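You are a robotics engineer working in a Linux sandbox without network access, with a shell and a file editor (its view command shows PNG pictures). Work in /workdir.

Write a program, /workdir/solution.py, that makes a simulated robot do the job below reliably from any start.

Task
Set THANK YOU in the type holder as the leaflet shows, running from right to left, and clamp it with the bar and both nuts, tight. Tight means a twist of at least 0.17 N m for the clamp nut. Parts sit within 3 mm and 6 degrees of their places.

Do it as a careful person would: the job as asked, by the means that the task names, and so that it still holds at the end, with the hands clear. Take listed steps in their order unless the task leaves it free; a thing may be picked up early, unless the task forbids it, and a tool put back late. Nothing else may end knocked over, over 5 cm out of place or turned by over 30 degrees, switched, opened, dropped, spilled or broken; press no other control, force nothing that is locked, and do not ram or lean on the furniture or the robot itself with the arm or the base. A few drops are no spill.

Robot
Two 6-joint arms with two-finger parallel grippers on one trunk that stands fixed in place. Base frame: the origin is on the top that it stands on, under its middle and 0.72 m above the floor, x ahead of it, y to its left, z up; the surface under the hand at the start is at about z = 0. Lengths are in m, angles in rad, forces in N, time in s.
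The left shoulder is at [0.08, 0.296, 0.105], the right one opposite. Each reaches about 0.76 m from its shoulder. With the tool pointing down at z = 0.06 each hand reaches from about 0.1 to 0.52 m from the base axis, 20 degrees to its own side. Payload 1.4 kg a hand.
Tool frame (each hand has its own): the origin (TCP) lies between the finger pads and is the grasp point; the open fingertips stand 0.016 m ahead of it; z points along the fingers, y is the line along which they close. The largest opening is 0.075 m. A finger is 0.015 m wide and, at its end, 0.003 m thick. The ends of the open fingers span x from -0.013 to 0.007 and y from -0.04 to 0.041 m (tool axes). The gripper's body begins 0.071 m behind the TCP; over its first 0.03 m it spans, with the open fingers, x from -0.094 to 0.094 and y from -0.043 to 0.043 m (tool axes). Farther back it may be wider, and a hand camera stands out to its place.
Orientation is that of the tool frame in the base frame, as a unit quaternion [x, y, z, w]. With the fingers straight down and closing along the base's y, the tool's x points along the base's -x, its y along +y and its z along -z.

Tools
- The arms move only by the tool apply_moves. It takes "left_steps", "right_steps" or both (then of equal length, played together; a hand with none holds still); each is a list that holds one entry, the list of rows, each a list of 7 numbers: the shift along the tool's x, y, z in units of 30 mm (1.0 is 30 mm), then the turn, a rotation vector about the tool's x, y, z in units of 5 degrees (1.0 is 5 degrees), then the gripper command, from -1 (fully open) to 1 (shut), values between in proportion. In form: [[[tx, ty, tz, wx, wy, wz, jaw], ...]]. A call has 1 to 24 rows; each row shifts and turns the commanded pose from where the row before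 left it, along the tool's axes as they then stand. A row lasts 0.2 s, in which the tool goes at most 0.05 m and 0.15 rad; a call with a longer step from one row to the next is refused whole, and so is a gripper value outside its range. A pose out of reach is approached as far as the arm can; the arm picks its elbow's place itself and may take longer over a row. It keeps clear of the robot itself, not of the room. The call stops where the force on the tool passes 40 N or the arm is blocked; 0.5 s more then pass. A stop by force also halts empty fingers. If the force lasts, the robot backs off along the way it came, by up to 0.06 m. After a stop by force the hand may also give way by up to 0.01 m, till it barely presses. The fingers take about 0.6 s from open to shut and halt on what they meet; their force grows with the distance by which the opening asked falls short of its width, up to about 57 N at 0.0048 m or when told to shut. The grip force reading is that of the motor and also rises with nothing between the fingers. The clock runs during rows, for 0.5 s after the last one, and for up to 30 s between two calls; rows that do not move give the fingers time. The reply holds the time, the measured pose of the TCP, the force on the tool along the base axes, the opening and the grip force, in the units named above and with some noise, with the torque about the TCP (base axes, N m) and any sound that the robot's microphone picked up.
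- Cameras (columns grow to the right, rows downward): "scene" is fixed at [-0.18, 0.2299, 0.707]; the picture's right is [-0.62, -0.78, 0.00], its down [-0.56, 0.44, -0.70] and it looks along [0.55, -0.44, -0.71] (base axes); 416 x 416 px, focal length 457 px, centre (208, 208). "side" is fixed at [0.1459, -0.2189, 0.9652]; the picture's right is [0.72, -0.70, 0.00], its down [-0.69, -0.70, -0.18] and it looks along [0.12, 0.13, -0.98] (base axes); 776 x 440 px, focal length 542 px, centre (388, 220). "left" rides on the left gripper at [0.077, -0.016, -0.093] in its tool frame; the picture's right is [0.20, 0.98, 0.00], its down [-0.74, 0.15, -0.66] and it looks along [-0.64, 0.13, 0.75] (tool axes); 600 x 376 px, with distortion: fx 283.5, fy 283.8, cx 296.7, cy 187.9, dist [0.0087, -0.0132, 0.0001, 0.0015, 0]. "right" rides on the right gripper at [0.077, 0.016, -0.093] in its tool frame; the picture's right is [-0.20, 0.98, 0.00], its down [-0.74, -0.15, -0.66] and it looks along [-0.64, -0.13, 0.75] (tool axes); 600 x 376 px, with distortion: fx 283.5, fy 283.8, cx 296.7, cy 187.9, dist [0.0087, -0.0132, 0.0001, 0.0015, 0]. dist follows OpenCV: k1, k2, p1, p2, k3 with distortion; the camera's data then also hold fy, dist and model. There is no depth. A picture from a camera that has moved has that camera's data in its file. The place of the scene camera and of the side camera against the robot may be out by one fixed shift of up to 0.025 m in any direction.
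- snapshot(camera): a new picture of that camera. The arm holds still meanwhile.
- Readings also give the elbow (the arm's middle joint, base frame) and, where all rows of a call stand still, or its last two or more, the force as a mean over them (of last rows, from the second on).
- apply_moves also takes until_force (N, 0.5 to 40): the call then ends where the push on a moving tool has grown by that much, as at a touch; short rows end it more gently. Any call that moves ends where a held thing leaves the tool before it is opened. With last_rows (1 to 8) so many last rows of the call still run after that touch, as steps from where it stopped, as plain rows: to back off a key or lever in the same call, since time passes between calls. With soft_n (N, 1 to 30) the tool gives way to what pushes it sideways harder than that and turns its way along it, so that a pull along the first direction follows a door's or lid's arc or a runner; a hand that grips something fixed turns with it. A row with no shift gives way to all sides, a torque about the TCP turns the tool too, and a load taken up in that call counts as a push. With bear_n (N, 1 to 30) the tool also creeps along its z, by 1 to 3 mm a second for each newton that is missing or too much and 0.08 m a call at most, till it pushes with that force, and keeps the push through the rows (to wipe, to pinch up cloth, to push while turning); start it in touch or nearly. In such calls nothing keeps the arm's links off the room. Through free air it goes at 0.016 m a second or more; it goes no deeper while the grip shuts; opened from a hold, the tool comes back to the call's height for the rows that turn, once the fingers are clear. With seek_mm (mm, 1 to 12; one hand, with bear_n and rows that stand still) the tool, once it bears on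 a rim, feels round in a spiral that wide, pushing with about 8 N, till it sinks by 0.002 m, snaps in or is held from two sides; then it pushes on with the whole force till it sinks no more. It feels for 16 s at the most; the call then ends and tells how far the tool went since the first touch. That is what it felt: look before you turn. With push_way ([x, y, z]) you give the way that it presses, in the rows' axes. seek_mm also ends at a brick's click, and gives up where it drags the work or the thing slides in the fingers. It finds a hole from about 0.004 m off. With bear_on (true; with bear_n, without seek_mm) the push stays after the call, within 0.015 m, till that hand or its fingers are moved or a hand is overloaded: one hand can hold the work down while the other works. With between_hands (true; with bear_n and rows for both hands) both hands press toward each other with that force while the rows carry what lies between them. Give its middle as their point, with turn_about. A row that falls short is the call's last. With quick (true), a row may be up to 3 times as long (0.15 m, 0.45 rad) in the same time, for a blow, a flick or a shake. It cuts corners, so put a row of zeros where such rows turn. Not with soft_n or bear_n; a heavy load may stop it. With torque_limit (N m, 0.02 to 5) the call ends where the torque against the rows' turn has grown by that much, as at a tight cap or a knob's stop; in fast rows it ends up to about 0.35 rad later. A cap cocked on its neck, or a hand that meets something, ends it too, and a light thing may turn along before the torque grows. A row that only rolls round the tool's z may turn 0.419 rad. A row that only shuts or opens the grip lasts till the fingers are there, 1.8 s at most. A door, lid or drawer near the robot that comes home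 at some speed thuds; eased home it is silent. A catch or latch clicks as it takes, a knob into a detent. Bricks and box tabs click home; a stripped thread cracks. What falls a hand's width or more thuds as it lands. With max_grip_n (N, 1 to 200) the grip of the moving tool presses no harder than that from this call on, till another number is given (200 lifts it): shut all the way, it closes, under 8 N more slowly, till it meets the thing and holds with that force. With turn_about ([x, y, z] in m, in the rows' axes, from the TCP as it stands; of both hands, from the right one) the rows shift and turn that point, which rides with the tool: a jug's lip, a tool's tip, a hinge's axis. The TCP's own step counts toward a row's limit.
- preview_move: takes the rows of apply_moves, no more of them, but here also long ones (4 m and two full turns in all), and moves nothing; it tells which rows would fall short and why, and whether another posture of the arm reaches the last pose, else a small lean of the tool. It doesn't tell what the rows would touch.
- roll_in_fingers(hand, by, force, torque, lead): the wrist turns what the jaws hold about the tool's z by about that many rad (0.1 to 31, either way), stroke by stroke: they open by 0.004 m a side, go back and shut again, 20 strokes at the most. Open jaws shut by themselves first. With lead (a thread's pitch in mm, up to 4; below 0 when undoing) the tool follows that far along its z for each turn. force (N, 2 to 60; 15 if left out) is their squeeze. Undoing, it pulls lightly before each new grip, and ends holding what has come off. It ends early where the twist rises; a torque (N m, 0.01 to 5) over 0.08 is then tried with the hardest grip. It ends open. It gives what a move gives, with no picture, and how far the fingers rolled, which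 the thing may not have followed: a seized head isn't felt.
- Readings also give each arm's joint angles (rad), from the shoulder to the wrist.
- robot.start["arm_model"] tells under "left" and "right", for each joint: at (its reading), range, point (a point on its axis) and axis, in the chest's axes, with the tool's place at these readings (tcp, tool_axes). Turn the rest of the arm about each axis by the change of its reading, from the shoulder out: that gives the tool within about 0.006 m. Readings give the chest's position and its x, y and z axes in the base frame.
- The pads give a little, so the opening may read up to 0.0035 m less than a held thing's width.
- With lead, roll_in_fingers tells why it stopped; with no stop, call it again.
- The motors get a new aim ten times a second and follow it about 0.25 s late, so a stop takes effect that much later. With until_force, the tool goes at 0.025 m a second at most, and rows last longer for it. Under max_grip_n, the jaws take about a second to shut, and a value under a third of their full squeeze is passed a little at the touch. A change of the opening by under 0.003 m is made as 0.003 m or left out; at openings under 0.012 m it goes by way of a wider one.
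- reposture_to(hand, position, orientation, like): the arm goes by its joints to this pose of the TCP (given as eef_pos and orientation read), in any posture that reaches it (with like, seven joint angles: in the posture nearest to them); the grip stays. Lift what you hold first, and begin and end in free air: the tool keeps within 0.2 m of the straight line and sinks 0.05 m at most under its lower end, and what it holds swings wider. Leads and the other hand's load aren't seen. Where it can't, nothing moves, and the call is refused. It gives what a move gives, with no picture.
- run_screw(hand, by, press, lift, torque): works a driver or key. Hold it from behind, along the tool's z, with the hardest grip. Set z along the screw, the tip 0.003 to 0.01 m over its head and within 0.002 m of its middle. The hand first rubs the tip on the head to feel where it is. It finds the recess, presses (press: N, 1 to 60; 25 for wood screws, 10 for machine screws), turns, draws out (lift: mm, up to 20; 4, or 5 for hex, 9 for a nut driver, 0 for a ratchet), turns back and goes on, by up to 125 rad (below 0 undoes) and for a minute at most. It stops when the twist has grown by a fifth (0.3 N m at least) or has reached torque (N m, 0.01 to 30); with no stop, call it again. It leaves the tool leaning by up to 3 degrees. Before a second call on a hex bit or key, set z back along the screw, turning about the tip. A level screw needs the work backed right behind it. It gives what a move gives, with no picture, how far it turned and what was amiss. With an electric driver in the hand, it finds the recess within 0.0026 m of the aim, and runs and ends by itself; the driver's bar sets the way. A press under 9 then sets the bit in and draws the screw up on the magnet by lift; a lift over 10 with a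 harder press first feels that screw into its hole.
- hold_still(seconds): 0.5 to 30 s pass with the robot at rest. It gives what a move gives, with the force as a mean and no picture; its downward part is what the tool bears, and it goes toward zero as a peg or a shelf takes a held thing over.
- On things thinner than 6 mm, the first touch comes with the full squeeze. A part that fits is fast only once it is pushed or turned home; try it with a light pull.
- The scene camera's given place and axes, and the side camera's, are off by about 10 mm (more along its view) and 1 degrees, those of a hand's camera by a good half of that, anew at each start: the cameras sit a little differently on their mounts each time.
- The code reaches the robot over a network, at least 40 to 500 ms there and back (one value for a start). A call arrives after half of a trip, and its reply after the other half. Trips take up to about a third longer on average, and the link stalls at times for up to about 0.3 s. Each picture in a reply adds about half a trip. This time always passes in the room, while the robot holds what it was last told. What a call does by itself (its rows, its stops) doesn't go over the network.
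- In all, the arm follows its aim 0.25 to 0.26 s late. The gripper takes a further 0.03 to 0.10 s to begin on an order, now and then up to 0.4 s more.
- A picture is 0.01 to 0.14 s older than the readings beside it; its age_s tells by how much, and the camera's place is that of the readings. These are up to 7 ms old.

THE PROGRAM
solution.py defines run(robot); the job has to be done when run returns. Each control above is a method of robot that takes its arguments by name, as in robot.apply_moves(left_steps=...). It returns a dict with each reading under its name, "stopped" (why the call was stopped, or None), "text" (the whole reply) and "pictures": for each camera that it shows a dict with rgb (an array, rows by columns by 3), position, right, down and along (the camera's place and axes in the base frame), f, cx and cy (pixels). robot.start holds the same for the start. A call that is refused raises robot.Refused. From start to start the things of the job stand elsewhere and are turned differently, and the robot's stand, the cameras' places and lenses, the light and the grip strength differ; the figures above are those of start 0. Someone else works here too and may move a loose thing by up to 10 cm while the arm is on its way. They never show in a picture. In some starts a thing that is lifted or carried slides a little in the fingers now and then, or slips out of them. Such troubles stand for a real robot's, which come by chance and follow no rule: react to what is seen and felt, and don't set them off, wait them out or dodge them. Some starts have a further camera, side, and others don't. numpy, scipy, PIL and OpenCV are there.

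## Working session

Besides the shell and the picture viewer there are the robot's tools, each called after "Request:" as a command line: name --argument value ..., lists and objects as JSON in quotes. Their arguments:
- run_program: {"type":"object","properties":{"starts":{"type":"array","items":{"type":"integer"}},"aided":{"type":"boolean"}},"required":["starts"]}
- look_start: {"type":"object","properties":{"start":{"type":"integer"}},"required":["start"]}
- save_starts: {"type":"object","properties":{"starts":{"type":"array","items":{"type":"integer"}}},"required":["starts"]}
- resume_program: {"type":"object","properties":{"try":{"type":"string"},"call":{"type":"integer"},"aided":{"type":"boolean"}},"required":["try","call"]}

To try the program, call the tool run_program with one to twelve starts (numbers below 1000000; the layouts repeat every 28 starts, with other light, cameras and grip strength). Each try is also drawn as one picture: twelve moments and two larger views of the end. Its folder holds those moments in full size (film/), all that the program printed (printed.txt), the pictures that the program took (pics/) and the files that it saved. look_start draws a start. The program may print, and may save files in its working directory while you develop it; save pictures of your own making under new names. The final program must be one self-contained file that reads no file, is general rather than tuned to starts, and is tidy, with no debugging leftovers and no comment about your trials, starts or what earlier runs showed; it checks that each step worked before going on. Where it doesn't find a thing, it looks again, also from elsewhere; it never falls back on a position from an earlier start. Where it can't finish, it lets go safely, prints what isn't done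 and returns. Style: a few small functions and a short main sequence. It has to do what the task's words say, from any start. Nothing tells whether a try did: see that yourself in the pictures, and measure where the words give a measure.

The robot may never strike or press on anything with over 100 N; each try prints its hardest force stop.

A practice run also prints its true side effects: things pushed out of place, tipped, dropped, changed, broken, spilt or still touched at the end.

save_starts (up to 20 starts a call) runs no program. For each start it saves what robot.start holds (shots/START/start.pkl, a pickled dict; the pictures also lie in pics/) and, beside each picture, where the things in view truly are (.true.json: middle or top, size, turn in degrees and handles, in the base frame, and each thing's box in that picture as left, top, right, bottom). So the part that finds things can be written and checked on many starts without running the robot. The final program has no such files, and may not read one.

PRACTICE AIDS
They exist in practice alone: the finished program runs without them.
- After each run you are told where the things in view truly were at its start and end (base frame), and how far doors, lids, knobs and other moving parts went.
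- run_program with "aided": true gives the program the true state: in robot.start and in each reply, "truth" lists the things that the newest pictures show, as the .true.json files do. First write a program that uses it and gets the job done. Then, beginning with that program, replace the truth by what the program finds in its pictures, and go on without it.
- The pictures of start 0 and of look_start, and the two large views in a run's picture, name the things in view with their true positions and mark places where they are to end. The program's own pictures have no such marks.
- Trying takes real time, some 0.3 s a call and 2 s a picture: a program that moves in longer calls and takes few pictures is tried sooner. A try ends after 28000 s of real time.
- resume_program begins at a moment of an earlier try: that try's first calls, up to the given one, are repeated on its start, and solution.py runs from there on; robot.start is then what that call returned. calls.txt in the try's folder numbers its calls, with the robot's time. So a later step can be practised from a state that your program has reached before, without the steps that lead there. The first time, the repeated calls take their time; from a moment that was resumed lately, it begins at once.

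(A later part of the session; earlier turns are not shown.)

```bash
cd /workdir; cat src/a_geometry.py src/c_arm.py src/d_motion.py
```

```text
"""Set THANK YOU in the type holder and clamp it with the bar and both nuts.

All poses are 4x4 matrices in the holder's frame: the origin lies on the table under the
holder's middle, x runs to the right along the slot, y away from the robot, z up. The hand
camera is located against the mat and the holder in every picture, which also calibrates
the arm; parts are found by fitting their edges.
"""
import contextlib
import copy
import functools
import itertools

import cv2
import numpy as np
from scipy.linalg import hadamard
from scipy.spatial import ConvexHull
from scipy.spatial.transform import Rotation

MM = 0.001
DEG = np.pi / 180
EX, EY, EZ = np.eye(3)


class Failure(Exception):
    """The job can't be finished."""


class Trouble(Failure):
    """A step did not work out, but may be tried again."""


class Short(Trouble):
    """A move ended where the arm would have met the robot or left its range."""


# ---------------------------------------------------------------- poses and solids

def unit(v):
    return v / (np.linalg.norm(v, axis=-1, keepdims=True) + 1e-12)


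def frame(turn=(0, 0, 0), place=(0, 0, 0)):
    """Poses from rotation vectors and positions."""
    turn, place = np.broadcast_arrays(np.asarray(turn, float), np.asarray(place, float))
    pose = np.zeros(turn.shape[:-1] + (4, 4))
    pose[..., :3, :3] = Rotation.from_rotvec(np.array(turn).reshape(-1, 3)).as_matrix().reshape(turn.shape + (3,))
    pose[..., :3, 3], pose[..., 3, 3] = place, 1
    return pose


def from_axes(x, z, place=(0, 0, 0)):
    """Poses with the given z axis and the x axis nearest to the given one."""
    x, z, place = np.broadcast_arrays(np.asarray(x, float), unit(np.asarray(z, float)), place)
    y = unit(np.cross(z, x))
    pose = frame(place=place)
    pose[..., :3, :3] = np.stack([np.cross(y, z), y, z], -1)
    return pose


def inv(pose):
    return np.linalg.inv(pose)


def carry(pose, points):
    return np.asarray(points) @ pose[..., :3, :3].swapaxes(-1, -2) + pose[..., None, :3, 3]


def gap(a, b):
    """Shift and rotation vector that lead from pose b to pose a."""
    turn = a[..., :3, :3] @ b[..., :3, :3].swapaxes(-1, -2)
    turn = Rotation.from_matrix(turn.reshape(-1, 3, 3)).as_rotvec().reshape(turn.shape[:-1])
    return np.concatenate([a[..., :3, 3] - b[..., :3, 3], turn], -1)


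def nudge(pose, step):
    """The inverse of gap: shift a pose and turn it about its own origin."""
    moved = frame(step[..., 3:]) @ pose
    moved[..., :3, 3] = pose[..., :3, 3] + step[..., :3]
    return moved


def shifted(pose, shift):
    return frame(place=shift) @ pose


def heading(angle):
    return np.stack([np.cos(angle), np.sin(angle), np.zeros_like(angle)], -1)


def grid(*axes):
    return np.stack(np.meshgrid(*axes, indexing='ij'), -1).reshape(-1, len(axes)).astype(float)


def outline(x, y, z):
    """The closed, counter-clockwise corner list of a level rectangle."""
    return np.array([[x[i], y[j], z] for i, j in ((0, 0), (1, 0), (1, 1), (0, 1), (0, 0))], float)


def along(lines, step):
    """Evenly spaced points and their directions on polylines, as an (n, 2, 3) array."""
    samples = []
    for line in lines:
        for a, b in itertools.pairwise(np.asarray(line, float)):
            n = max(1, round(np.linalg.norm(b - a) / step))
            samples += [(a + (b - a) * (k + .5) / n, unit(b - a)) for k in range(n)]
    return np.array(samples)


class Solid:
    """A convex body."""

    def __init__(self, corners):
        self.corners = np.asarray(corners, float)
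        planes = np.unique(ConvexHull(self.corners).equations.round(6) + 0., axis=0)
        self.normals, self.offsets = planes[:, :3], planes[:, 3]

    def moved(self, pose):
        return Solid(carry(pose, self.corners))

    def distance(self, points):
        """A lower bound of the distance, negative inside."""
        return (points @ self.normals.T + self.offsets).max(-1)

    def hides(self, points, eye, grow):
        """Whether the body, grown by a margin, stands between the points and the eye."""
        near = points @ self.normals.T + self.offsets - grow
        far = (eye @ self.normals.T + self.offsets - grow)[..., None, :]
        cross = near / np.where(near == far, 1e-12, near - far)
        return np.where(near > 0, np.where(far < near, cross, 2), 0).max(-1) < np.where(far > 0, np.where(near > 0, 0, cross), 1).min(-1)


def box(x, y, z):
    return Solid(grid(x, y, z))


# ---------------------------------------------------------------- the work place and the hand

MAT_X, MAT_Y, MAT_Z = (-.2692, .2694), (-.0797, .1692), .008
HOLDER_X, HOLDER_Y, HOLDER_Z = (-.1221, .1221), (-.0381, .0381), .030
SLOT_X, SLOT_Y, SLOT_Z = (-.0739, .0739), (-.01435, .0092), .021
MAT, HOLDER, SLOT = box(MAT_X, MAT_Y, (0, MAT_Z)), box(HOLDER_X, HOLDER_Y, (MAT_Z, HOLDER_Z)), box(SLOT_X, SLOT_Y, (-1, 1))
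MAT_EDGES = along([outline(MAT_X, MAT_Y, MAT_Z)], .005)
HOLDER_EDGES = along([outline(HOLDER_X, HOLDER_Y, HOLDER_Z)[::-1]], .003)
SLOT_EDGES = along([outline(SLOT_X, SLOT_Y, HOLDER_Z)], .002)
MAT_LINES = along([[(x, -.075, MAT_Z), (x, .165, MAT_Z)] for x in .0195 + .0254 * np.arange(-11, 10)] +
                  [[(-.265, y, MAT_Z), (.265, y, MAT_Z)] for y in .0075 + .0254 * np.arange(-3, 7)], .008)

OPEN = .075
TIP, FRONT = .016, .0065
FINGER_OUTER = MM * np.array([(6.5, 3.22, 15), (6.5, 5.18, 4), (6.5, 6.96, -6), (6.5, 9.59, -15),
                              (6.5, 15.85, -30), (6.5, 20.83, -42)])
FINGER_INNER = MM * np.array([(6.5, 0, 16), (-4.7, 0, 16), (-23.73, .47, -5), (-43.55, 1.55, -30)])
FINGER = [MM * np.array(part) for part in (
    [(6.5, 0, 16), (-4.7, 0, 16), (6.5, 3, 16), (-4.7, 3, 16), (6.5, 1, -10), (6.5, 7.7, -10), (-27.7, .7, -10), (-27.7, 7.7, -10)],
    [(6.5, 1, -10), (6.5, 7.7, -10), (-27.7, .7, -10), (-27.7, 7.7, -10), (6.5, 3, -48), (6.5, 24.5, -48), (-62, 3, -48), (-62, 24.5, -48)],
    [(6.5, 3, -48), (6.5, 25.5, -48), (-94, 3, -52), (-94, 25.5, -52), (6.5, 3, -71), (6.5, 25.5, -71), (-94, 3, -71), (-94, 25.5, -71)])]
PALM = box((-.094, .016), (-.065, .065), (-.105, -.0635))


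def both_fingers(points, width):
    return [points * [1, side, 1] + [0, side * width / 2, 0] for side in (1, -1)]


def hand_solids(width):
    return [Solid(corners) for part in FINGER for corners in both_fingers(part, width)] + [PALM]


# ---------------------------------------------------------------- the arm

BAND = DEG * np.array([.35, 1.1, .8, .78, .78, .65])
PLAY = DEG * np.array([.16, .05, .03, .09, .14, .06])
LEADS, JERK = np.outer([-1, 1], BAND + PLAY), .2 * DEG
SOME_JOINTS = grid(*[(0, 1)] * 6)[1:]
SPREAD = np.ravel([[.025, .025, .008, .015, .015, .03],  # the base's pose
                   [.02, .02, .02, .06, .06, .06],  # the joints' offsets
                   [.0008] * 6,  # their play
                   [.001, .001, .001, .003, .003, .003],  # the hand's pose on the wrist
                   [.012, .012, .006, .012, .012, .012],  # the drift of the outstretched arm
                   [.0012] * 6])  # the joints' passing errors
NO_DRIFT = np.zeros(6)
KNUCKLES = MM * np.array([(80, 21, -106, 56), (61, 15, -123, 59), (-12, 27, -55, 70), (-12, -27, -55, 70),
                          (-77, 29, -66, 62), (-77, -29, -66, 62)])  # points of the hand and the room that they need


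def strayed(joints, drift):
    """How the arm departs from its model as the elbow straightens."""
    step = drift / (1 + (joints[..., 2:3] / .65) ** 4)
    return frame(step[..., 3:], step[..., :3])


class Chain:
    """The nominal kinematics of an arm in the robot's frame."""

    def __init__(self, start, side):
        model, chest = start['arm_model'][side], np.array(start['chest position'])
        self.rest, self.limits, points, axes = (np.delete(np.array(model[key], float), 2, 0)
                                                for key in ('at', 'range', 'point', 'axis'))
        self.points, self.axes = points + chest, unit(axes)
        self.home = from_axes(model['tool_axes'][0], model['tool_axes'][2], model['tcp'] + chest)

    def links(self, joints):
        turns = frame(self.axes * (joints - self.rest)[..., None]) @ frame(place=-self.points)
        turns[..., :3, 3] += self.points
        return np.stack(list(itertools.accumulate(np.moveaxis(turns, -3, 0), np.matmul)), -3)

    def forward(self, joints):
        return self.links(joints)[..., -1, :, :] @ self.home

    def room(self, joints):
        """How far the joints stay from their limits, and the hand from the upper arm, a centimetre counting as 0.1 rad."""
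        links = self.links(joints)
        points = carry(inv(links[..., 1, :, :]) @ links[..., -1, :, :] @ self.home, KNUCKLES[:, :3]) - self.points[1]
        bone = unit(self.points[2] - self.points[1])
        clearance = np.linalg.norm(points - np.maximum(0, points @ bone)[..., None] * bone, axis=-1) - KNUCKLES[:, 3]
        return np.concatenate([joints - self.limits[:, 0] - [0, 0, .25, 0, .3, 0], self.limits[:, 1] - joints, 10 * clearance], -1).min(-1)

    def inverse(self, goals, seed=None, drift=NO_DRIFT):
        """The joint angles that come nearest to tool poses."""
        if seed is None:
            out = goals[..., :3, 3] - .19 * goals[..., :3, 2] - .044 * goals[..., :3, 0] - self.points[0]
            seed = [0, .2, 1.5, 1.2, 1.57, 0] + np.arctan2(out[..., 1:2], out[..., :1]) * self.axes[0, 2] * np.eye(6)[0]
            near = inv(self.forward(seed)) @ goals
            seed[..., 5] = np.arctan2(near[..., 1, 0], near[..., 0, 0]) * np.sign(self.axes[5] @ self.home[:3, 2])
        joints = np.broadcast_to(seed, goals.shape[:-2] + (6,))
        for _ in range(14):
            links = self.links(joints)
            pose = links[..., -1, :, :] @ self.home
            miss = gap(goals, strayed(joints, drift) @ pose)
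            if np.abs(miss).max(initial=0) < 1e-6:
                break
            axes = (links[..., :3, :3] @ self.axes[..., None])[..., 0]
            slope = twist_rows(axes, carry(links, self.points[:, None])[..., 0, :], pose[..., None, :3, 3])[..., [3, 4, 5, 0, 1, 2]]
            step = np.linalg.solve(slope @ slope.swapaxes(-1, -2) + 1e-5 * np.eye(6), slope @ miss[..., None])[..., 0]
            joints = joints + step * .5 / np.maximum(.5, np.abs(step).max(-1, keepdims=True))
        return joints


class Arm:
    """An arm with its camera, calibrated in the holder's frame as it goes."""

    def __init__(self, robot, side, holder):
        self.robot, self.side, self.chain = robot, side, Chain(robot.start, side)
        self.base, self.state, self.doubt = inv(holder), 0 * SPREAD, np.diag(SPREAD ** 2)
        self.nominal = self.mount = inv(self.chain.home) @ View(robot.start['pictures'][side]).read
        self.reply, self.joints, self.lag = robot.start, self.chain.rest, np.zeros(6)
        self.aim, self.seen, self.opening, self.adrift = self.chain.rest, self.chain.rest, OPEN, True
        self.leads, self.walls = LEADS, []

    def reading(self, name):
        return np.array(self.reply[f'{self.side}_{name}'])

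    @property
    def width(self):
        return float(self.reading('gripper_width'))

    def ends(self, state):
        return nudge(self.base, state[..., :6]), frame(state[..., 21:24], state[..., 18:21])

    def bend(self, state, lag):
        """The links' angles less the motors'."""
        return state[..., 6:12] + state[..., 30:] - lag * (PLAY + state[..., 12:18])

    def tool_at(self, joints, lag=0, state=None):
        state = self.state if state is None else state
        (base, flange), angles = self.ends(state), joints + self.bend(state, lag)
        return base @ strayed(angles, state[..., 24:30]) @ self.chain.forward(angles) @ flange

    @property
    def tool(self):
        return self.tool_at(self.joints, self.lag)

    def solve(self, tools, seed=None):
        """Motor angles for true tool poses, and their room to the limits (negative: no solution)."""
        base, flange = self.ends(self.state)
        joints = self.chain.inverse(inv(base) @ tools @ inv(flange), seed, self.state[24:30]) - self.bend(self.state, 0)
        miss = np.abs(gap(self.tool_at(joints), tools)).max(-1)
        return joints, np.where(miss < 1e-4, self.chain.room(joints), -1)

    def track(self, joints):
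        self.lag = np.clip(self.lag + (joints - self.joints) / PLAY, -1, 1)
        self.joints = joints

    def call(self, name, **arguments):
        try:
            self.reply = getattr(self.robot, name)(**arguments)
        except self.robot.Refused as refusal:
            raise Trouble(f'a move is refused ({refusal})') from None
        self.track(np.delete(self.reading('joint angles'), 2))

    def rows(self, aims):
        """The rows of a move that takes the motors' aims through the given angles."""
        poses = self.chain.forward(np.vstack([self.aim, aims]))
        rows = gap(inv(poses[:-1]) @ poses[1:], np.eye(4)) / np.repeat([.03, 5 * DEG], 3)
        return np.c_[rows, np.full(len(rows), 1 - 2 * self.opening / OPEN)]

    def between(self, aims, pace=1., climb=.004):
        """Joint angles a row apart, on straight lines through the given ones. Low down, rows climb little, as the wrist lags."""
        steps = []
        for a, b in itertools.pairwise([self.aim, *aims]):
            probe = self.chain.forward(np.linspace(a, b, 17))
            speed = np.linalg.norm(gap(probe[1:], probe[:-1]).reshape(16, 2, 3), axis=2) / [.045, .14]
            rise = np.ptp(probe[:, 2, 3]) / (climb + max(0, probe[:, 2, 3].mean() - .095))
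            steps += list(np.linspace(a, b, int(max(16 * speed.max() / pace, rise)) + 2)[1:])
        return steps

    def allows(self, goals, then=()):
        """Whether the arm can go through the postures, and then to some near ones, without meeting the robot."""
        self.anchor()
        steps = self.between(goals, climb=1)
        rows = self.rows([part[-1] for part in np.array_split(steps, min(24 - len(then), len(steps)))] + list(then))
        with contextlib.suppress(self.robot.Refused):
            return 'every row is in reach' in self.robot.preview_move(**{f'{self.side}_steps': [rows.tolist()]})['text']
        return False

    def play(self, aims, pace=1., **options):
        """Send the motors' aims through the given angles and let the arm settle."""
        rows = self.rows(self.between(aims, pace) + 3 * [aims[-1]])
        for part in np.array_split(rows, -(-len(rows) // 24)):
            self.call('apply_moves', **{f'{self.side}_steps': [part.tolist()]}, **options)
            if self.reply['stopped'] or any('out of reach' in key for key in self.reply):
                self.aim, self.adrift = self.joints, True
                print('cut', self.reply['stopped'], self.joints)  #DEV
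                raise Trouble(self.reply['stopped']) if self.reply['stopped'] else Short('a move falls short')
        self.aim = aims[-1]

    def grip(self, opening, force=200):
        """Work the fingers. The arm may relax meanwhile, so its commanded pose is not known afterwards."""
        self.anchor()
        self.opening = opening
        with contextlib.suppress(Trouble):
            self.play([self.aim], max_grip_n=force)
        self.aim, self.adrift = self.joints, True

    def jump(self, joints):
        """Go to a posture by the joints, if that can be done."""
        pose = self.chain.forward(joints)
        with contextlib.suppress(Trouble):
            self.call('reposture_to', hand=self.side, position=pose[:3, 3].tolist(), like=np.insert(joints, 2, 0).tolist(),
                      orientation=Rotation.from_matrix(pose[:3, :3]).as_quat().tolist())
            self.aim, self.adrift = joints, False

    def anchor(self):
        """After a call was cut short, make the commanded pose known again; too near the robot, back off for that."""
        for way in (None, unit(self.chain.rest - self.joints), -np.eye(6)[2], -np.eye(6)[1]):
            if self.adrift and way is not None:
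                print('escape', way)  #DEV
                with contextlib.suppress(Trouble):
                    self.play([self.aim + .08 * way], climb=1)
            if self.adrift:
                self.jump(self.joints)

    @property
    def posture(self):
        """The joint angles, less the play that the last move has taken up."""
        return self.joints + self.bend(self.state, self.lag) - self.bend(self.state, 0)

    def swing(self, *goals, free=True, **options):
        """Move through postures, leading each motor by its friction; moves in free air tell how much that is."""
        self.anchor()
        aims, lead = [], self.aim - self.posture
        for a, b in itertools.pairwise([self.posture, *goals]):
            ways = np.array([a - b, b - a]) > .05 * DEG
            lead, before = np.select(ways, self.leads, lead), lead
            aims += [a + lead, b + lead][int(np.all(lead == before)):]
        self.play(aims, **options)
        if free:
            lesson = (.25 * ways + .2 * ways.any(0)) * np.clip(b - self.posture, -.8 * DEG, .8 * DEG)
            self.leads = np.clip(LEADS + .98 * (self.leads - LEADS) + lesson, LEADS - 1.3 * DEG, LEADS + 1.3 * DEG)

    def postures(self, tools):
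        joints, room = self.solve(np.asarray(tools), self.joints)
        if np.any(room < 0):
            raise Trouble('a pose is out of reach')
        return joints

    def follow(self, *tools):
        """Go gently through tool poses at which the hand may touch something."""
        self.swing(*self.postures(tools), free=False, pace=.3)

    def slopes(self, posture):
        """How the tool moves with each joint."""
        return gap(self.tool_at(posture + 1e-5 * np.eye(6)), self.tool_at(posture)) / 1e-5

    def reach(self, tool, leeway, patience=3):
        """Bring the tool near a pose in free air. The joints jerk, so as few as possible do the correcting."""
        goal = self.postures(tool)
        for tries in range(patience + 9):
            with contextlib.suppress(Short):
                self.swing(goal)
            print('  miss', gap(self.tool, tool) * np.repeat([1000, 57.3], 3))  #DEV
            miss = gap(tool, self.tool) / leeway
            if np.linalg.norm(miss) < 1 + .3 * max(0, tries - patience):
                break
            slopes = self.slopes(self.posture) / leeway * SOME_JOINTS[..., None]
            steps = np.linalg.solve(slopes @ slopes.swapaxes(1, 2) + np.eye(6) / (3 * DEG) ** 2, slopes @ miss[:, None])
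            left = ((miss - (steps * slopes).sum(1)) ** 2).sum(1) + ((slopes * JERK) ** 2).sum((1, 2))
            goal = self.posture + steps[left.argmin(), :, 0]

    def snapshot(self):
        view = View(self.robot.snapshot(camera=self.side)['pictures'][self.side], self.width)
        self.track(self.chain.inverse(view.read @ inv(self.nominal), self.joints))
        view.joints, view.lag, view.mount = self.joints, self.lag, self.mount
        return view

    def predict(self, view):
        """Set a view's pose from the calibration; gives that pose's slope by the calibration's terms."""
        poses = self.tool_at(view.joints, view.lag, self.state + 1e-6 * np.eye(37, 36, -1)) @ self.mount
        view.pose, view.mount = poses[0], self.mount
        return gap(poses[1:], poses[0]).T / 1e-6

    def locate(self, view):
        """Fit a view to the mat and the holder, and learn from it if enough of their edges are found."""
        keep = np.r_[np.ones(30), np.full(6, np.exp(-np.abs(view.joints - self.seen).max() / .3 - .1))]
        self.state, self.seen = self.state * keep, view.joints
        self.doubt = self.doubt * np.outer(keep, keep) + np.diag((1 - keep ** 2) * SPREAD ** 2)
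        slope = self.predict(view)
        stiffness = inv(slope @ self.doubt @ slope.T + np.diag(np.repeat([.1 * MM, .0003], 3) ** 2))
        expected, fits = view.pose, []
        for reaches, trust in (((6, 2.5), 1), ((20, 11, 6, 2.5), .1), ((50, 35, 20, 11, 6, 2.5), .005)):
            support, information = align(view, expected, trust * stiffness, reaches)
            fits.append((support - .04 * len(fits), view.pose, information + (1 - trust) * stiffness))
            if support > .56:
                break
        view.support, view.pose, information = max(fits, key=lambda fit: fit[0])
        if view.support < LOCATED:
            view.pose = expected
            return view
        view.note = 1 - np.argmax([fit[0] for fit in fits]), gap(view.pose, expected)  #DEV
        gain = self.doubt @ slope.T @ stiffness
        self.state = self.state + gain @ gap(view.pose, expected)
        self.doubt = self.doubt - gain @ (inv(stiffness) - inv(information)) @ gain.T
        return view

    def anneal(self, views, state):
        """Fit the calibration to some views, from a first guess. Gives the share of edges found, and the result."""
        stiffness, self.state = np.diag(SPREAD ** -2), state
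        for reach in (90, 70, 50, 35, 25, 16, 11, 8, 5, 4):
            found = []
            for view in views:
                slope = self.predict(view)
                rows, places, strengths = landmarks(view, reach)
                found.append((rows @ slope, places, strengths))
            step, _, support = settle(*map(np.concatenate, zip(*found)), np.geomspace(reach / 2, reach / 4, 4), stiffness,
                                      -stiffness @ self.state, .1)
            self.state = self.state + step
        return support.mean(), self.state

    def calibrate(self, views):
        """Find the camera's mount, the arm's base and the joints' offsets from a few views of the mat."""
        self.mount = find_mount(views, self.nominal)
        guesses = np.vstack([0 * SPREAD, *[side * np.diag(SPREAD)[[0, 1, 9]] for side in (1, -1)]])
        fits = [self.anneal(views, guess) for guess in guesses]
        print(np.array([fit[0] for fit in fits]))  #DEV
        self.state = max(fits, key=lambda fit: fit[0])[1]
        if np.median([self.locate(view).support for view in views]) < LOCATED:
            raise Trouble('the mat is not recognised')


# ---------------------------------------------------------------- moving and looking

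SAFE_Z = .062
RESTS = [box((x - .004, x + .004), (.095, .145), (MAT_Z, .018)) for x in (-.07, .07)]
STUD_X, STUD_Y, STUD_Z = (.104, -.104), -.022, .042
STUDS = [box((x - .003, x + .003), (STUD_Y - .003, STUD_Y + .003), (HOLDER_Z, STUD_Z)) for x in STUD_X]
WRIST = [box((-.01, .105), (-.005, .04), (-.135, -.088)), box((-.09, 0), (-.045, .045), (-.27, -.105))]


def down(yaw, pitch=0., roll=0.):
    """Tool poses with the fingers down and the camera looking along a heading."""
    yaw, pitch, roll = (np.asarray(angle)[..., None] for angle in (yaw, pitch, roll))
    return frame(yaw * EZ) @ np.diag([-1., 1, -1, 1]) @ frame(pitch * EY) @ frame(roll * EX)


def lifted(tools, height):
    """Tool poses drawn upward, in the plane of the fingers."""
    closing = tools[..., :3, 1]
    return shifted(tools, unit(EZ - closing * closing[..., 2:]) * height)


def leaflet(left=-.33, right=.3):
    return Solid([(x, y, z) for x in (left, right) for y, z in ((.209, 0), (.4, .265), (.42, 0))])


def furniture(arm):
    """The robot's pole and the arm's own foot, with the room that the robot keeps over the foot's plate."""
    base, foot = arm.ends(arm.state)[0], arm.chain.points[0] * (1 - EZ)
    ring = heading(np.arange(12) * np.pi / 6)
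    posts = [np.vstack([ring * radius, ring * radius + height * EZ]) + place
             for place, radius, height in ((0, .055, .045), (0, .043, .12), (0, .028, .8), (foot, .045, .15))]
    return [Solid(carry(base, corners)) for corners in (*posts, foot + grid((-.039, .039), (-.097, .097), (0, .072)))]


def hull(arm, load=()):
    """Points that span the hand and its load, in the tool frame."""
    return np.vstack([solid.corners for solid in hand_solids(max(arm.opening, arm.width)) + WRIST] + list(load))


def aloft(arm, tools, load=(), height=SAFE_Z):
    """Whether the hand and its load are above all parts and off the tall things."""
    points = carry(tools, hull(arm, load))
    return (points[..., 2].min(-1) > height) & np.all([solid.distance(points).min(-1) > .008 for solid in arm.walls], 0)


def raised(arm, joints, load=()):
    """The posture above the given one from which the arm can travel, leaning as far as it must to have room."""
    tool = arm.tool_at(joints)
    out = unit((tool[:3, 3] - carry(arm.base, arm.chain.points)[0]) * (1 - EZ))
    tools = nudge(tool[None], np.outer(sorted(range(-24, 25, 3), key=abs), np.r_[0 * EZ, np.cross(out, EZ) * DEG]))
    rises = np.maximum(0, SAFE_Z + .01 - carry(tools, hull(arm, load))[..., 2].min(1))
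    options, room = arm.solve(shifted(tools, np.outer(rises, EZ)), joints)
    return options[np.argmax(np.minimum(room, .08))] if room.max() > 0 else joints


def route(arm, goal, load=(), then=()):
    """Postures that lead to a goal over all that lies on the table; none if it or those after it can't be reached."""
    start, end = raised(arm, arm.joints, load), raised(arm, goal, load)
    middle = arm.solve(shifted(down(np.pi / 2), [0, -.03, .13]))[0]
    for blend in (0, .25, .5, .75, 1):
        vias = [np.r_[(posture + blend * (middle - posture))[:5], posture[5]] for posture in (start, end)]
        way = [start, *vias, end]
        path = np.concatenate([np.linspace(a, b, 12)[1:-1] for a, b in itertools.pairwise(way) if np.any(a != b)] + [vias])
        if (blend == 1 or aloft(arm, arm.tool_at(path), load, SAFE_Z - .008).all()) and arm.allows([*way, goal], then):
            return [*way, goal]
    return []


def approach(arm, tools, height, load=()):
    """Travel to a height over the first of some tool poses that the arm can come down to; gives its index."""
    for margin, (index, tool) in itertools.product((1.4, .5), enumerate(tools)):
        (hover, low), room = arm.solve(np.stack([lifted(tool, height), tool]))
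        about = low + margin * BAND * np.sign(low - hover) * hadamard(8)[:, 1:7]
        if room.min() > 0 and (way := route(arm, hover, load, about)):
            arm.swing(*way)
            return index
    raise Trouble('there is no way to a pose')


def viewpoints(arm, targets, distance, step):
    """Postures from which the camera sees one of the targets just ahead of the fingers."""
    turns = down(*(grid(np.arange(0, 360, step), [-18, 5, 28], [-25, 0, 25]) * DEG).T)
    rays = [(-.42, 0, .91)] + [(-.5, side, 1.03) for side in (-.4, 0, .4)] * (len(targets) < 5)
    spots = arm.mount[:3, 3] + distance * np.array(rays)
    tools = (frame(place=targets)[:, None, None] @ turns[:, None] @ frame(place=-spots)).reshape(-1, 4, 4)
    tools = tools[aloft(arm, tools, height=.05)]
    joints, room = arm.solve(tools)
    return joints[room > .1], tools[room > .1]


def choose_views(arm, targets, cells, distance, count, known=()):
    """Postures that show the cells well and from different sides, in a short order."""
    joints, tools = viewpoints(arm, targets, distance, 20 if len(targets) < 5 else 40)
    if not len(joints):
        return []
    lens = View(arm.robot.start['pictures'][arm.side])
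    lens.pose, lens.mount = arm.mount, arm.mount

    def worth(tool):
        pixels = lens.project(carry(inv(tool), cells))
        rays = cells - (tool @ arm.mount)[..., None, :3, 3]
        sharp = np.minimum(1, distance / np.linalg.norm(rays, axis=-1)) ** 3 * -unit(rays)[..., 2]
        return sharp * lens.sample(cv2.erode(lens.field('free'), np.ones((25, 25)), borderValue=0), pixels), unit(rays)

    def served(gains, rays, gain, ray):
        return gains * (1 - gain * (.45 + .55 * np.exp(-np.linalg.norm(rays - ray, axis=-1) / .5)))

    gains, rays = worth(tools)
    gains *= (1 - .8 * (1 + tools[:, 2, 2]))[:, None]
    for view in known:
        gains = served(gains, rays, *worth(view.tool))
    chosen, order = [], [arm.joints]
    for _ in range(min(count, len(joints))):
        best = (gains.sum(1) / (1 + .1 * np.abs(joints - arm.joints).max(1))).argmax()
        gains = served(gains, rays, *worth(tools[best]))
        chosen.append(joints[best])
    while chosen:
        order.append(chosen.pop(np.argmin(np.abs((chosen - order[-1]) * [3, 3, 3, 1, 1, 1]).max(1))))
    return order[1:]


def look(arm):
    return arm.locate(arm.snapshot())


def take_views(arm, postures):
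    views = []
    for posture in postures:
        with contextlib.suppress(Trouble):
            if way := route(arm, posture):
                arm.swing(*way)
                views.append(look(arm))
    if len(views) < 2:
        raise Trouble('the arm gets to no place to look from')
    return views


def park(arm):
    """Draw the idle hand out sideways if it is behind the leaflet; then lean its arm back and turn it away."""
    x, y, _ = arm.tool[:3, 3]
    joints = arm.solve(shifted(arm.tool, min(0, -.43 - x) * (y > .3) * EX), arm.joints)[0]
    for turn, lean in (joints[:2], (joints[0], -.8), (-.8, -.8), (-1.4, -.3)):
        arm.jump(np.r_[turn, lean, joints[2:]])


def prepare(robot):
    """Park the left arm and calibrate the right one over the mat."""
    pictures = robot.start['pictures']
    holder = find_mat([pictures[name] for name in ('scene', 'side') if name in pictures])
    park(Arm(robot, 'left', holder))
    arm, views = Arm(robot, 'right', holder), []
    for x, y, yaw in ((.17, -.07, 90), (.1, -.02, 30), (-.05, -.02, 20), (-.12, -.07, 90), (-.1, .04, 165), (.08, .01, 130)):
        joints, room = arm.solve(shifted(down(yaw * DEG + np.array([0, -.3, .3, -.6])), [x, y, .12]))
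        with contextlib.suppress(Trouble):
            if room.max() > .03:
                arm.swing(joints[np.argmax(room > .03)])
                views.append(arm.snapshot())
    arm.calibrate(views)
    arm.walls = [leaflet(), *furniture(arm)]
    return arm, views
```

```bash
cd /workdir; cat src/f_grips.py src/g_bench.py
```

```text
# ---------------------------------------------------------------- grips and their planning

PINCH = .012 * EZ
PAD = MM * grid([-3.5, -.5, 2.5, 5.5], [0], [9, 12, 15])
SLACK = 5 * MM
HOVER = .028


def skin(solid, step):
    """Points on a solid's corners and on the lines between them."""
    return np.vstack([solid.corners, along(list(itertools.combinations(solid.corners, 2)), step)[:, 0]])


def thinned(points, step):
    return points[np.unique((points / step).round(), axis=0, return_index=True)[1]]


FINGER_SKIN = np.vstack([thinned(skin(Solid(part), step), step) for part, step in zip(FINGER, (.004, .011, .016))])
BODY_SKIN = np.vstack([thinned(skin(solid, .016), .016 + .02 * i) for i, solid in enumerate([PALM, *WRIST])])
HAND_SKIN = np.vstack([*both_fingers(FINGER_SKIN, 0), BODY_SKIN])
HAND_DOUBT = .025 * np.linalg.norm(HAND_SKIN - PINCH, axis=1, keepdims=True) * EZ
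HAND_SIDE = np.repeat([.5, -.5, 0], [len(FINGER_SKIN), len(FINGER_SKIN), len(BODY_SKIN)])[:, None] * EY


def hand_points(tools, widths):
    return carry(tools, HAND_SKIN + HAND_SIDE * np.reshape(widths, (-1, 1, 1)))


def clear_of(solids, tools, width):
    points = carry(tools, np.vstack(both_fingers(FINGER_SKIN[FINGER_SKIN[:, 2] > -.02], width)))
    return np.min([solid.distance(points).min(1) for solid in solids], 0)


class Relief:
    """The heights of solids on a millimetre grid, widened by several margins."""

    SIZE, MARGINS = 1200, (1, 2, 4, 7)

    def __init__(self, solids):
        heights = np.zeros((self.SIZE, self.SIZE), np.float32)
        for solid in solids:
            i, j = np.mgrid[tuple(map(slice, self.cells(solid.corners.min(0)), np.add(self.cells(solid.corners.max(0)), 1)))]
            points = np.dstack([i - self.SIZE / 2, j - self.SIZE / 2, 0 * i]) * MM
            roof = solid.normals[:, 2] > 1e-3
            points[..., 2] = ((points @ solid.normals[roof].T + solid.offsets[roof]) / -solid.normals[roof, 2]).min(-1)
            heights[i, j] = np.maximum(heights[i, j], points[..., 2] * (solid.distance(points) < .3 * MM))
        self.layers = np.dstack([cv2.dilate(heights, cv2.getStructuringElement(cv2.MORPH_ELLIPSE, (2 * m + 1, 2 * m + 1)))
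                                 for m in self.MARGINS])

    def cells(self, points):
        return tuple(np.clip(np.round(points[..., k] / MM).astype(int) + self.SIZE // 2, 0, self.SIZE - 1) for k in (0, 1))

    def headroom(self, points):
        """For each margin, how far a set of points stays above the solids."""
        return (points[..., 2:] - self.layers[self.cells(points)]).min(-2)


def pinches(shape, seats, width, pitches, offsets, heights):
    """Grips in a shape's frame: tool poses, widths and the cost of a poor hold.

    The fingers close along the y axis of a seat, at offsets along its x axis. They go as far down
    its z axis as the shape allows, and stay some heights above that.
    """
    local = frame(place=np.outer(offsets, EX) * MM)[:, None] @ down(0., np.array(pitches) * DEG) @ frame(place=-PINCH)
    tools = (seats[:, None] @ local.reshape(-1, 4, 4)).reshape(-1, 4, 4)
    ups = np.repeat(seats[:, :3, 2], len(tools) // len(seats), 0) * MM

    def free(tools):
        return np.minimum(*[clear_of(shape.solids, tools, width + 2 * slack) for slack in (1.2 * MM, SLACK)]) > 1.1 * MM

    for _ in range(8):
        tools = shifted(tools, .5 * ups * ~free(tools)[:, None])
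    tools = np.concatenate([shifted(tools, height * ups) for height in heights])
    cover = np.any([solid.distance(carry(tools, PAD)) < .3 * MM for solid in shape.solids], 0).mean(1)
    good = (cover > .3) & free(tools)
    snag = (shape is not BAR) & (clear_of(shape.solids, tools, width + SLACK) < 2.2 * MM)
    return tools[good], np.full(good.sum(), width), (3 * (1 - cover) ** 2 + 1.5 * snag)[good]


def seats(yaws, place, roll=0):
    """Seats for grips at a place in millimetres, rolled about the shape's x axis."""
    return frame(roll * DEG * EX, np.array(place) * MM) @ frame(np.outer(yaws, EZ) * DEG)


@functools.cache
def grips_of(shape):
    if shape is NUT:
        kinds = [(seats(range(0, 360, 15), (0, 0, 6)), 2 * NUT_RADIUS, range(-70, 71, 10), (-2, 0, 2), (0, 1, 2, 3))]
    elif shape is BAR:
        pitches, offsets = range(-40, 41, 10), (0, -20, 20, -40, 40)
        kinds = [(seats((0, 180), (0, 0, 9.6)), .006, pitches, offsets, (0, 1.4))]
        kinds += [(seats((0, 180), (0, -9 * side, 2), 90 * side), .004, pitches, offsets, (0, 1.4)) for side in (1, -1)]
        for roll in (22, 30, 38, 46):
            width = .015 * np.cos(roll * DEG) + .012 * np.sin(roll * DEG)
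            kinds += [(seats((0, 180), (0, -4.5 * side, 6), roll * side), width, pitches, offsets, (-1, 0, 1)) for side in (1, -1)]
    else:
        around, top = range(0, 360, 8), 20 if shape is SPACER else 23
        kinds = [(seats((0, 180), (0, 2.5, 14.8)), .018, range(0, 360, 6), np.linspace(-4.4, 4.4, 9), (0, 1.7)),
                 (seats((90, 270), (0, 2.5, 6.5)), shape.width, around, (-2.5, 0, 2.5), (0, 5, 9.5)),
                 (seats((90, 270), (0, -4.5, 6.5)), shape.width, around, (-2, 2), (0, 3, 8)),
                 (seats((0, 180), (0, 2.5, top / 2), 90), top * MM, around, (-3.5, -2, 0, 2, 3.5), (0,))]
    return [np.concatenate(column) for column in zip(*[pinches(shape, *kind) for kind in kinds])]


def fit_for_work(shape, tools, margin, beside):
    """Which grips let a part be put into its final place, perhaps beside another type."""
    square = np.abs(tools[:, 1, 1]) > .98
    if shape is NUT:
        return (tools[:, 2, 2] < -.99) & (np.linalg.norm(tools[:, :2, 3], axis=1) < .004 - margin) & (tools[:, 2, 3] < .0215 - margin)
    if shape is BAR:
        return square & (tools[:, 2, 2] < -.85) & (np.abs(tools[:, 0, 3] + PINCH[2] * tools[:, 0, 2]) < .03)
    neighbour, rim = box((shape.width / 2, .03), (-.0095, .0145), (0, .023)), box((-.2, .2), (-.1, .1), (0, .0102))
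    return square & (tools[:, 2, 2] < -.8) & (clear_of([rim, neighbour][:1 + beside], tools, .018) > margin)


def effort(arm, tools, widths, relief):
    """How awkward it is to bring the open hand to poses; infinite where it can't be done."""
    cost = np.full(len(tools), np.inf)
    able = np.flatnonzero(tools[:, 2, 2] < -.5)
    headroom = relief.headroom(hand_points(tools[able], widths[able] + 2 * SLACK) - HAND_DOUBT)
    able, headroom = able[headroom[:, 0] > 0], headroom[headroom[:, 0] > 0]
    if len(able):
        room = arm.solve(np.stack([tools[able], lifted(tools[able], HOVER)]))[1].min(0)
        tight = np.clip(1 - headroom / .003, 0, 1) @ [1, 1.5, .8, .7] + 3 * np.maximum(0, 1 - room / .2)
        lean = np.linalg.norm(tools[able, :2, 2], axis=1)
        cost[able] = np.where(room > .04, tight + 1.5 * lean + 5 * lean ** 3, np.inf)
    return cost


class Stop:
    """A way to set a part down in between: the pose it comes to rest in and those it may be released in."""

    def __init__(self, shape, rest, yaw, place):
        size = np.ptp(carry(rest, shape.corners), axis=0)
        safe = np.minimum(np.arctan(size[[1, 0, 1, 0], None] / size[2]) / DEG - 15, 33)
        count, angles = {NUT: (6, (20, 40)), BAR: (2, (15, 30, 42, 54))}.get(shape, (4, [safe]))
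        leans = np.vstack([0 * EX, *[angle * DEG * heading(np.arange(count) * 2 * np.pi / count) for angle in angles]])
        self.releases = grounded(shape, frame(yaw * EZ) @ frame(leans) @ rest, place)
        self.pose, self.penalties, self.rest = self.releases[0], 2.3 * np.linalg.norm(leans, axis=1) ** .5, np.inf

    def efforts(self, arm, tools, widths, relief):
        return np.array([effort(arm, pose @ tools, widths, relief) for pose in self.releases]) + self.penalties[:, None]


def weigh_stops(stops, efforts, holds, final):
    """The cost of getting a part to its place from each grip, by way of as many stops as it takes."""
    onward = final
    for _ in range(3):
        for stop, costs in zip(stops, efforts):
            stop.rest = 4 + (costs[0] + holds + onward).min()
        onward = np.min([final] + [costs.min(0) + stop.rest for stop, costs in zip(stops, efforts)], 0)
    return onward


# ---------------------------------------------------------------- what lies on the table

ROW = [SPACER, *map(LETTERS.get, 'THANK'), SPACER, *map(LETTERS.get, 'YOU'), SPACER]  # from the right, as the leaflet shows
KIT = [*ROW, BAR, NUT, NUT]
FIXED = [HOLDER, *RESTS, *STUDS]
SLOTTED = [box(SLOT_X, SLOT_Y, (0, SLOT_Z)), *[box(HOLDER_X, y, (0, HOLDER_Z)) for y in zip(HOLDER_Y, SLOT_Y)],
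           *[box(x, HOLDER_Y, (0, HOLDER_Z)) for x in zip(HOLDER_X, SLOT_X)]]
ON_HOLDER = grid(np.linspace(-.105, .105, 7), [-.018, .018], [HOLDER_Z + .005])
TABLE = grid(np.arange(-.32, .33, .03), np.arange(-.23, .22, .03), [.015])


def apart(a, b):
    return np.linalg.norm((np.asarray(a) - b)[..., :2], axis=-1)


def vacant(points, solids):
    return np.all([solid.distance(points) > 2.5 * MM for solid in solids if solid is not HOLDER], 0)


class Bench:
    """The arm and what it knows of the parts: those still loose, those in place and the one in the hand."""

    def __init__(self, arm):
        self.arm, self.loose, self.placed, self.surveys = arm, [], [], 0
        self.held = self.grip = self.goals = None
        self.doubtful = []  # places that may not be free
        self.spoilt = []  # tool poses at which a grasp failed

    @property
    def carried(self):
        """The pose of the held part."""
        return self.arm.tool @ inv(self.grip)

    def solids(self, but=None):
        return FIXED + [solid for part in self.loose + self.placed if part is not but for solid in part.solids]

    def relief(self, but=None):
        return Relief([MAT, *SLOTTED, *self.solids(but)[1:], *self.arm.walls])

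    def survey(self, views=()):
        """Look over the whole table, each time from other places and a little farther out."""
        arm, scale = self.arm, [1 + .09 * (self.surveys % 3)] * 2 + [1]
        targets = grid(np.linspace(-.27, .27, 7), np.linspace(-.17, .17, 5), [.015]) * scale
        views = [*views, *take_views(arm, choose_views(arm, targets, TABLE * scale, .21, 22 - len(views), views))]
        self.surveys += 1
        arm.walls[0] = find_leaflet(views)
        if all(part.shape is not BAR for part in self.placed):
            self.loose = [part for part in self.loose if part.shape is not BAR] + [find_bar(views, FIXED, arm.walls)]
        self.scan(views, np.zeros(3), np.inf)
        self.loose.sort(key=lambda part: -part.score)

    def scan(self, views, middle, radius):
        """Recognise anew the small parts that lie about a place. Missing ones are sought on the holder too."""
        known = [part for part in self.loose if part.shape is not BAR and apart(part.middle, middle) < radius]
        tried = [part.middle for part in known if self.examine(part.middle, views, part)]
        lost = len(tried) < len(known)
        for _ in range(2):
            places = suspects(views, self.solids(), self.arm.walls)
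            for place in places[apart(places, middle) < radius][:25]:
                if all(apart(place, other) > .008 for other in tried) and all(apart(place, part.middle) > .016 for part in self.loose):
                    tried.append(place)
                    self.examine(place, views)
        if lost or radius == np.inf and self.surveys > 1:
            for place in ON_HOLDER[apart(ON_HOLDER, middle) < radius]:
                self.examine(place, views)

    def examine(self, place, views, former=None):
        """Note the part that the views show at a place, if any, instead of a former one."""
        solids = self.solids(former)
        views = nearest_views(views, place, solids)
        if len(views) < 2:
            return False
        span = 18 if ground(place) > MAT_Z else 9
        shifts = grid(*[np.arange(-span, span + 1, 1.8) * MM] * 2, [0])
        shifts = shifts[vacant(place + shifts, solids) | ~shifts.round(4).any(1)]
        part = recognise(place, shifts, views, solids + [MAT])
        self.loose = [other for other in self.loose if other is not former]
        found = part.score > (15 if ground(part.middle) == SLOT_Z else 22) and part.support > .51 and vacant(part.middle, solids)
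        if found or former: print('examine', found, former and former.shape.name, part.shape.name, part.middle * 1000, round(np.arccos(min(1, part.pose[2, 2])) / DEG), round(part.score), round(part.support, 2), len(views))  #DEV
        if found:
            self.loose.append(part)
        elif former:
            self.doubtful.append(place)
        return found

    def close_views(self, part):
        """Views of a part's place from several sides."""
        long = part.shape is BAR
        targets = carry(part.pose, part.shape.middle + np.outer([-.09, 0, .09] if long else [0], EX))
        cells = (targets[:, None] + grid([-.02, 0, .02], [-.02, 0, .02], [0])).reshape(-1, 3)
        return take_views(self.arm, choose_views(self.arm, targets, cells, .17, 3 + long))

    def inspect(self, part):
        """Look at a loose part's place and note what is there now."""
        views = self.close_views(part)
        if part.shape is not BAR:
            self.scan(views, part.middle, .06)
        else:
            self.loose.remove(part)
            bar = fit_bar(part.pose @ frame(place=BAR.middle), views, self.solids())
            print('inspect bar', gap(bar.pose, part.pose) * np.repeat([1000, 57.3], 3), round(bar.score), round(bar.support, 2))  #DEV
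            self.loose += [bar] * bool(bar.support > .45)

    def candidates(self, shape):
        kinds = [shape] + sorted(UNREAD * (shape.name in LETTERS), key=lambda kind: abs(kind.width - shape.width))
        return sorted((part for kind in kinds for part in self.loose if part.shape is kind), key=lambda part: ground(part.middle) <= MAT_Z)

    def oddities(self):
        """The loose parts that are most likely mistaken: those of which there are too many, and those that fit worst."""
        shapes = [part.shape for part in self.loose + self.placed]
        return sorted(self.loose, key=lambda part: (shapes.count(part.shape) <= KIT.count(part.shape), part.support))

    def find(self, shape):
        """A loose part of a shape, or else a type that can't be read as it lies, just seen from close by."""
        for tries in range(6):
            count = len(self.loose)
            for part in self.candidates(shape)[:1] or self.oddities()[:tries]:
                with contextlib.suppress(Trouble):
                    self.inspect(part)
                for found in self.candidates(shape):
                    if apart(found.middle, part.middle) < .06:
                        return found
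            if len(self.loose) < count or not self.candidates(shape):
                self.survey()
        raise Failure(f'the {shape.name} is not found')

    def sight(self, part, views):
        """Whether close views show a part about where it should be; if so, its pose is corrected."""
        turns = nudge(np.tile(part.pose, (7, 1, 1)), np.outer(np.arange(-3, 4) * 6 * DEG * (part.shape is not NUT), np.eye(6)[5]))
        poses = search(part.shape, turns, grid(*[np.arange(-8, 9) * MM] * 2, [0]), views, 2)
        solids, spread = self.solids(part), LEVEL if views[0].support > LOCATED else LOOSE
        fits = refine(part.shape, np.vstack([poses, part.pose[None]]), views, solids, spread)
        found = max(fits, key=lambda fit: (vacant(fit.middle, solids), fit.score))
        print('sight', part.shape.name, gap(found.pose, part.pose) * np.repeat([1000, 57.3], 3), round(found.score), round(found.support, 2), round(views[0].support, 2))  #DEV
        if found.support > .45:
            part.pose = found.pose
        return found.support > .45

    def free_places(self, part):
        """Places on the mat with room around them, the best first; for the bar, its rests."""
        if part.shape is BAR:
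            return [np.array([0, .12, .018])]
        places = grid(np.arange(-.24, .241, .01), np.arange(-.06, .15, .01), [MAT_Z])
        room = np.min([solid.distance(places + .006 * EZ) for solid in self.solids(part)] +
                      [np.maximum(apart(places, place) - .015, .02) for place in self.doubtful], 0)
        costs = .05 * apart(places, [0, 0, 0]) - np.minimum(room, .045)
        return places[distinct(frame(place=places / 15), costs, 3)]

    def release(self, pose):
        """Note that the held part has left the hand, about at a pose."""
        part, self.held = self.held, None
        part.pose = pose
        self.loose.insert(0, part)
        return part

    def accept(self, part):
        self.loose.remove(part)
        self.placed.append(part)
```

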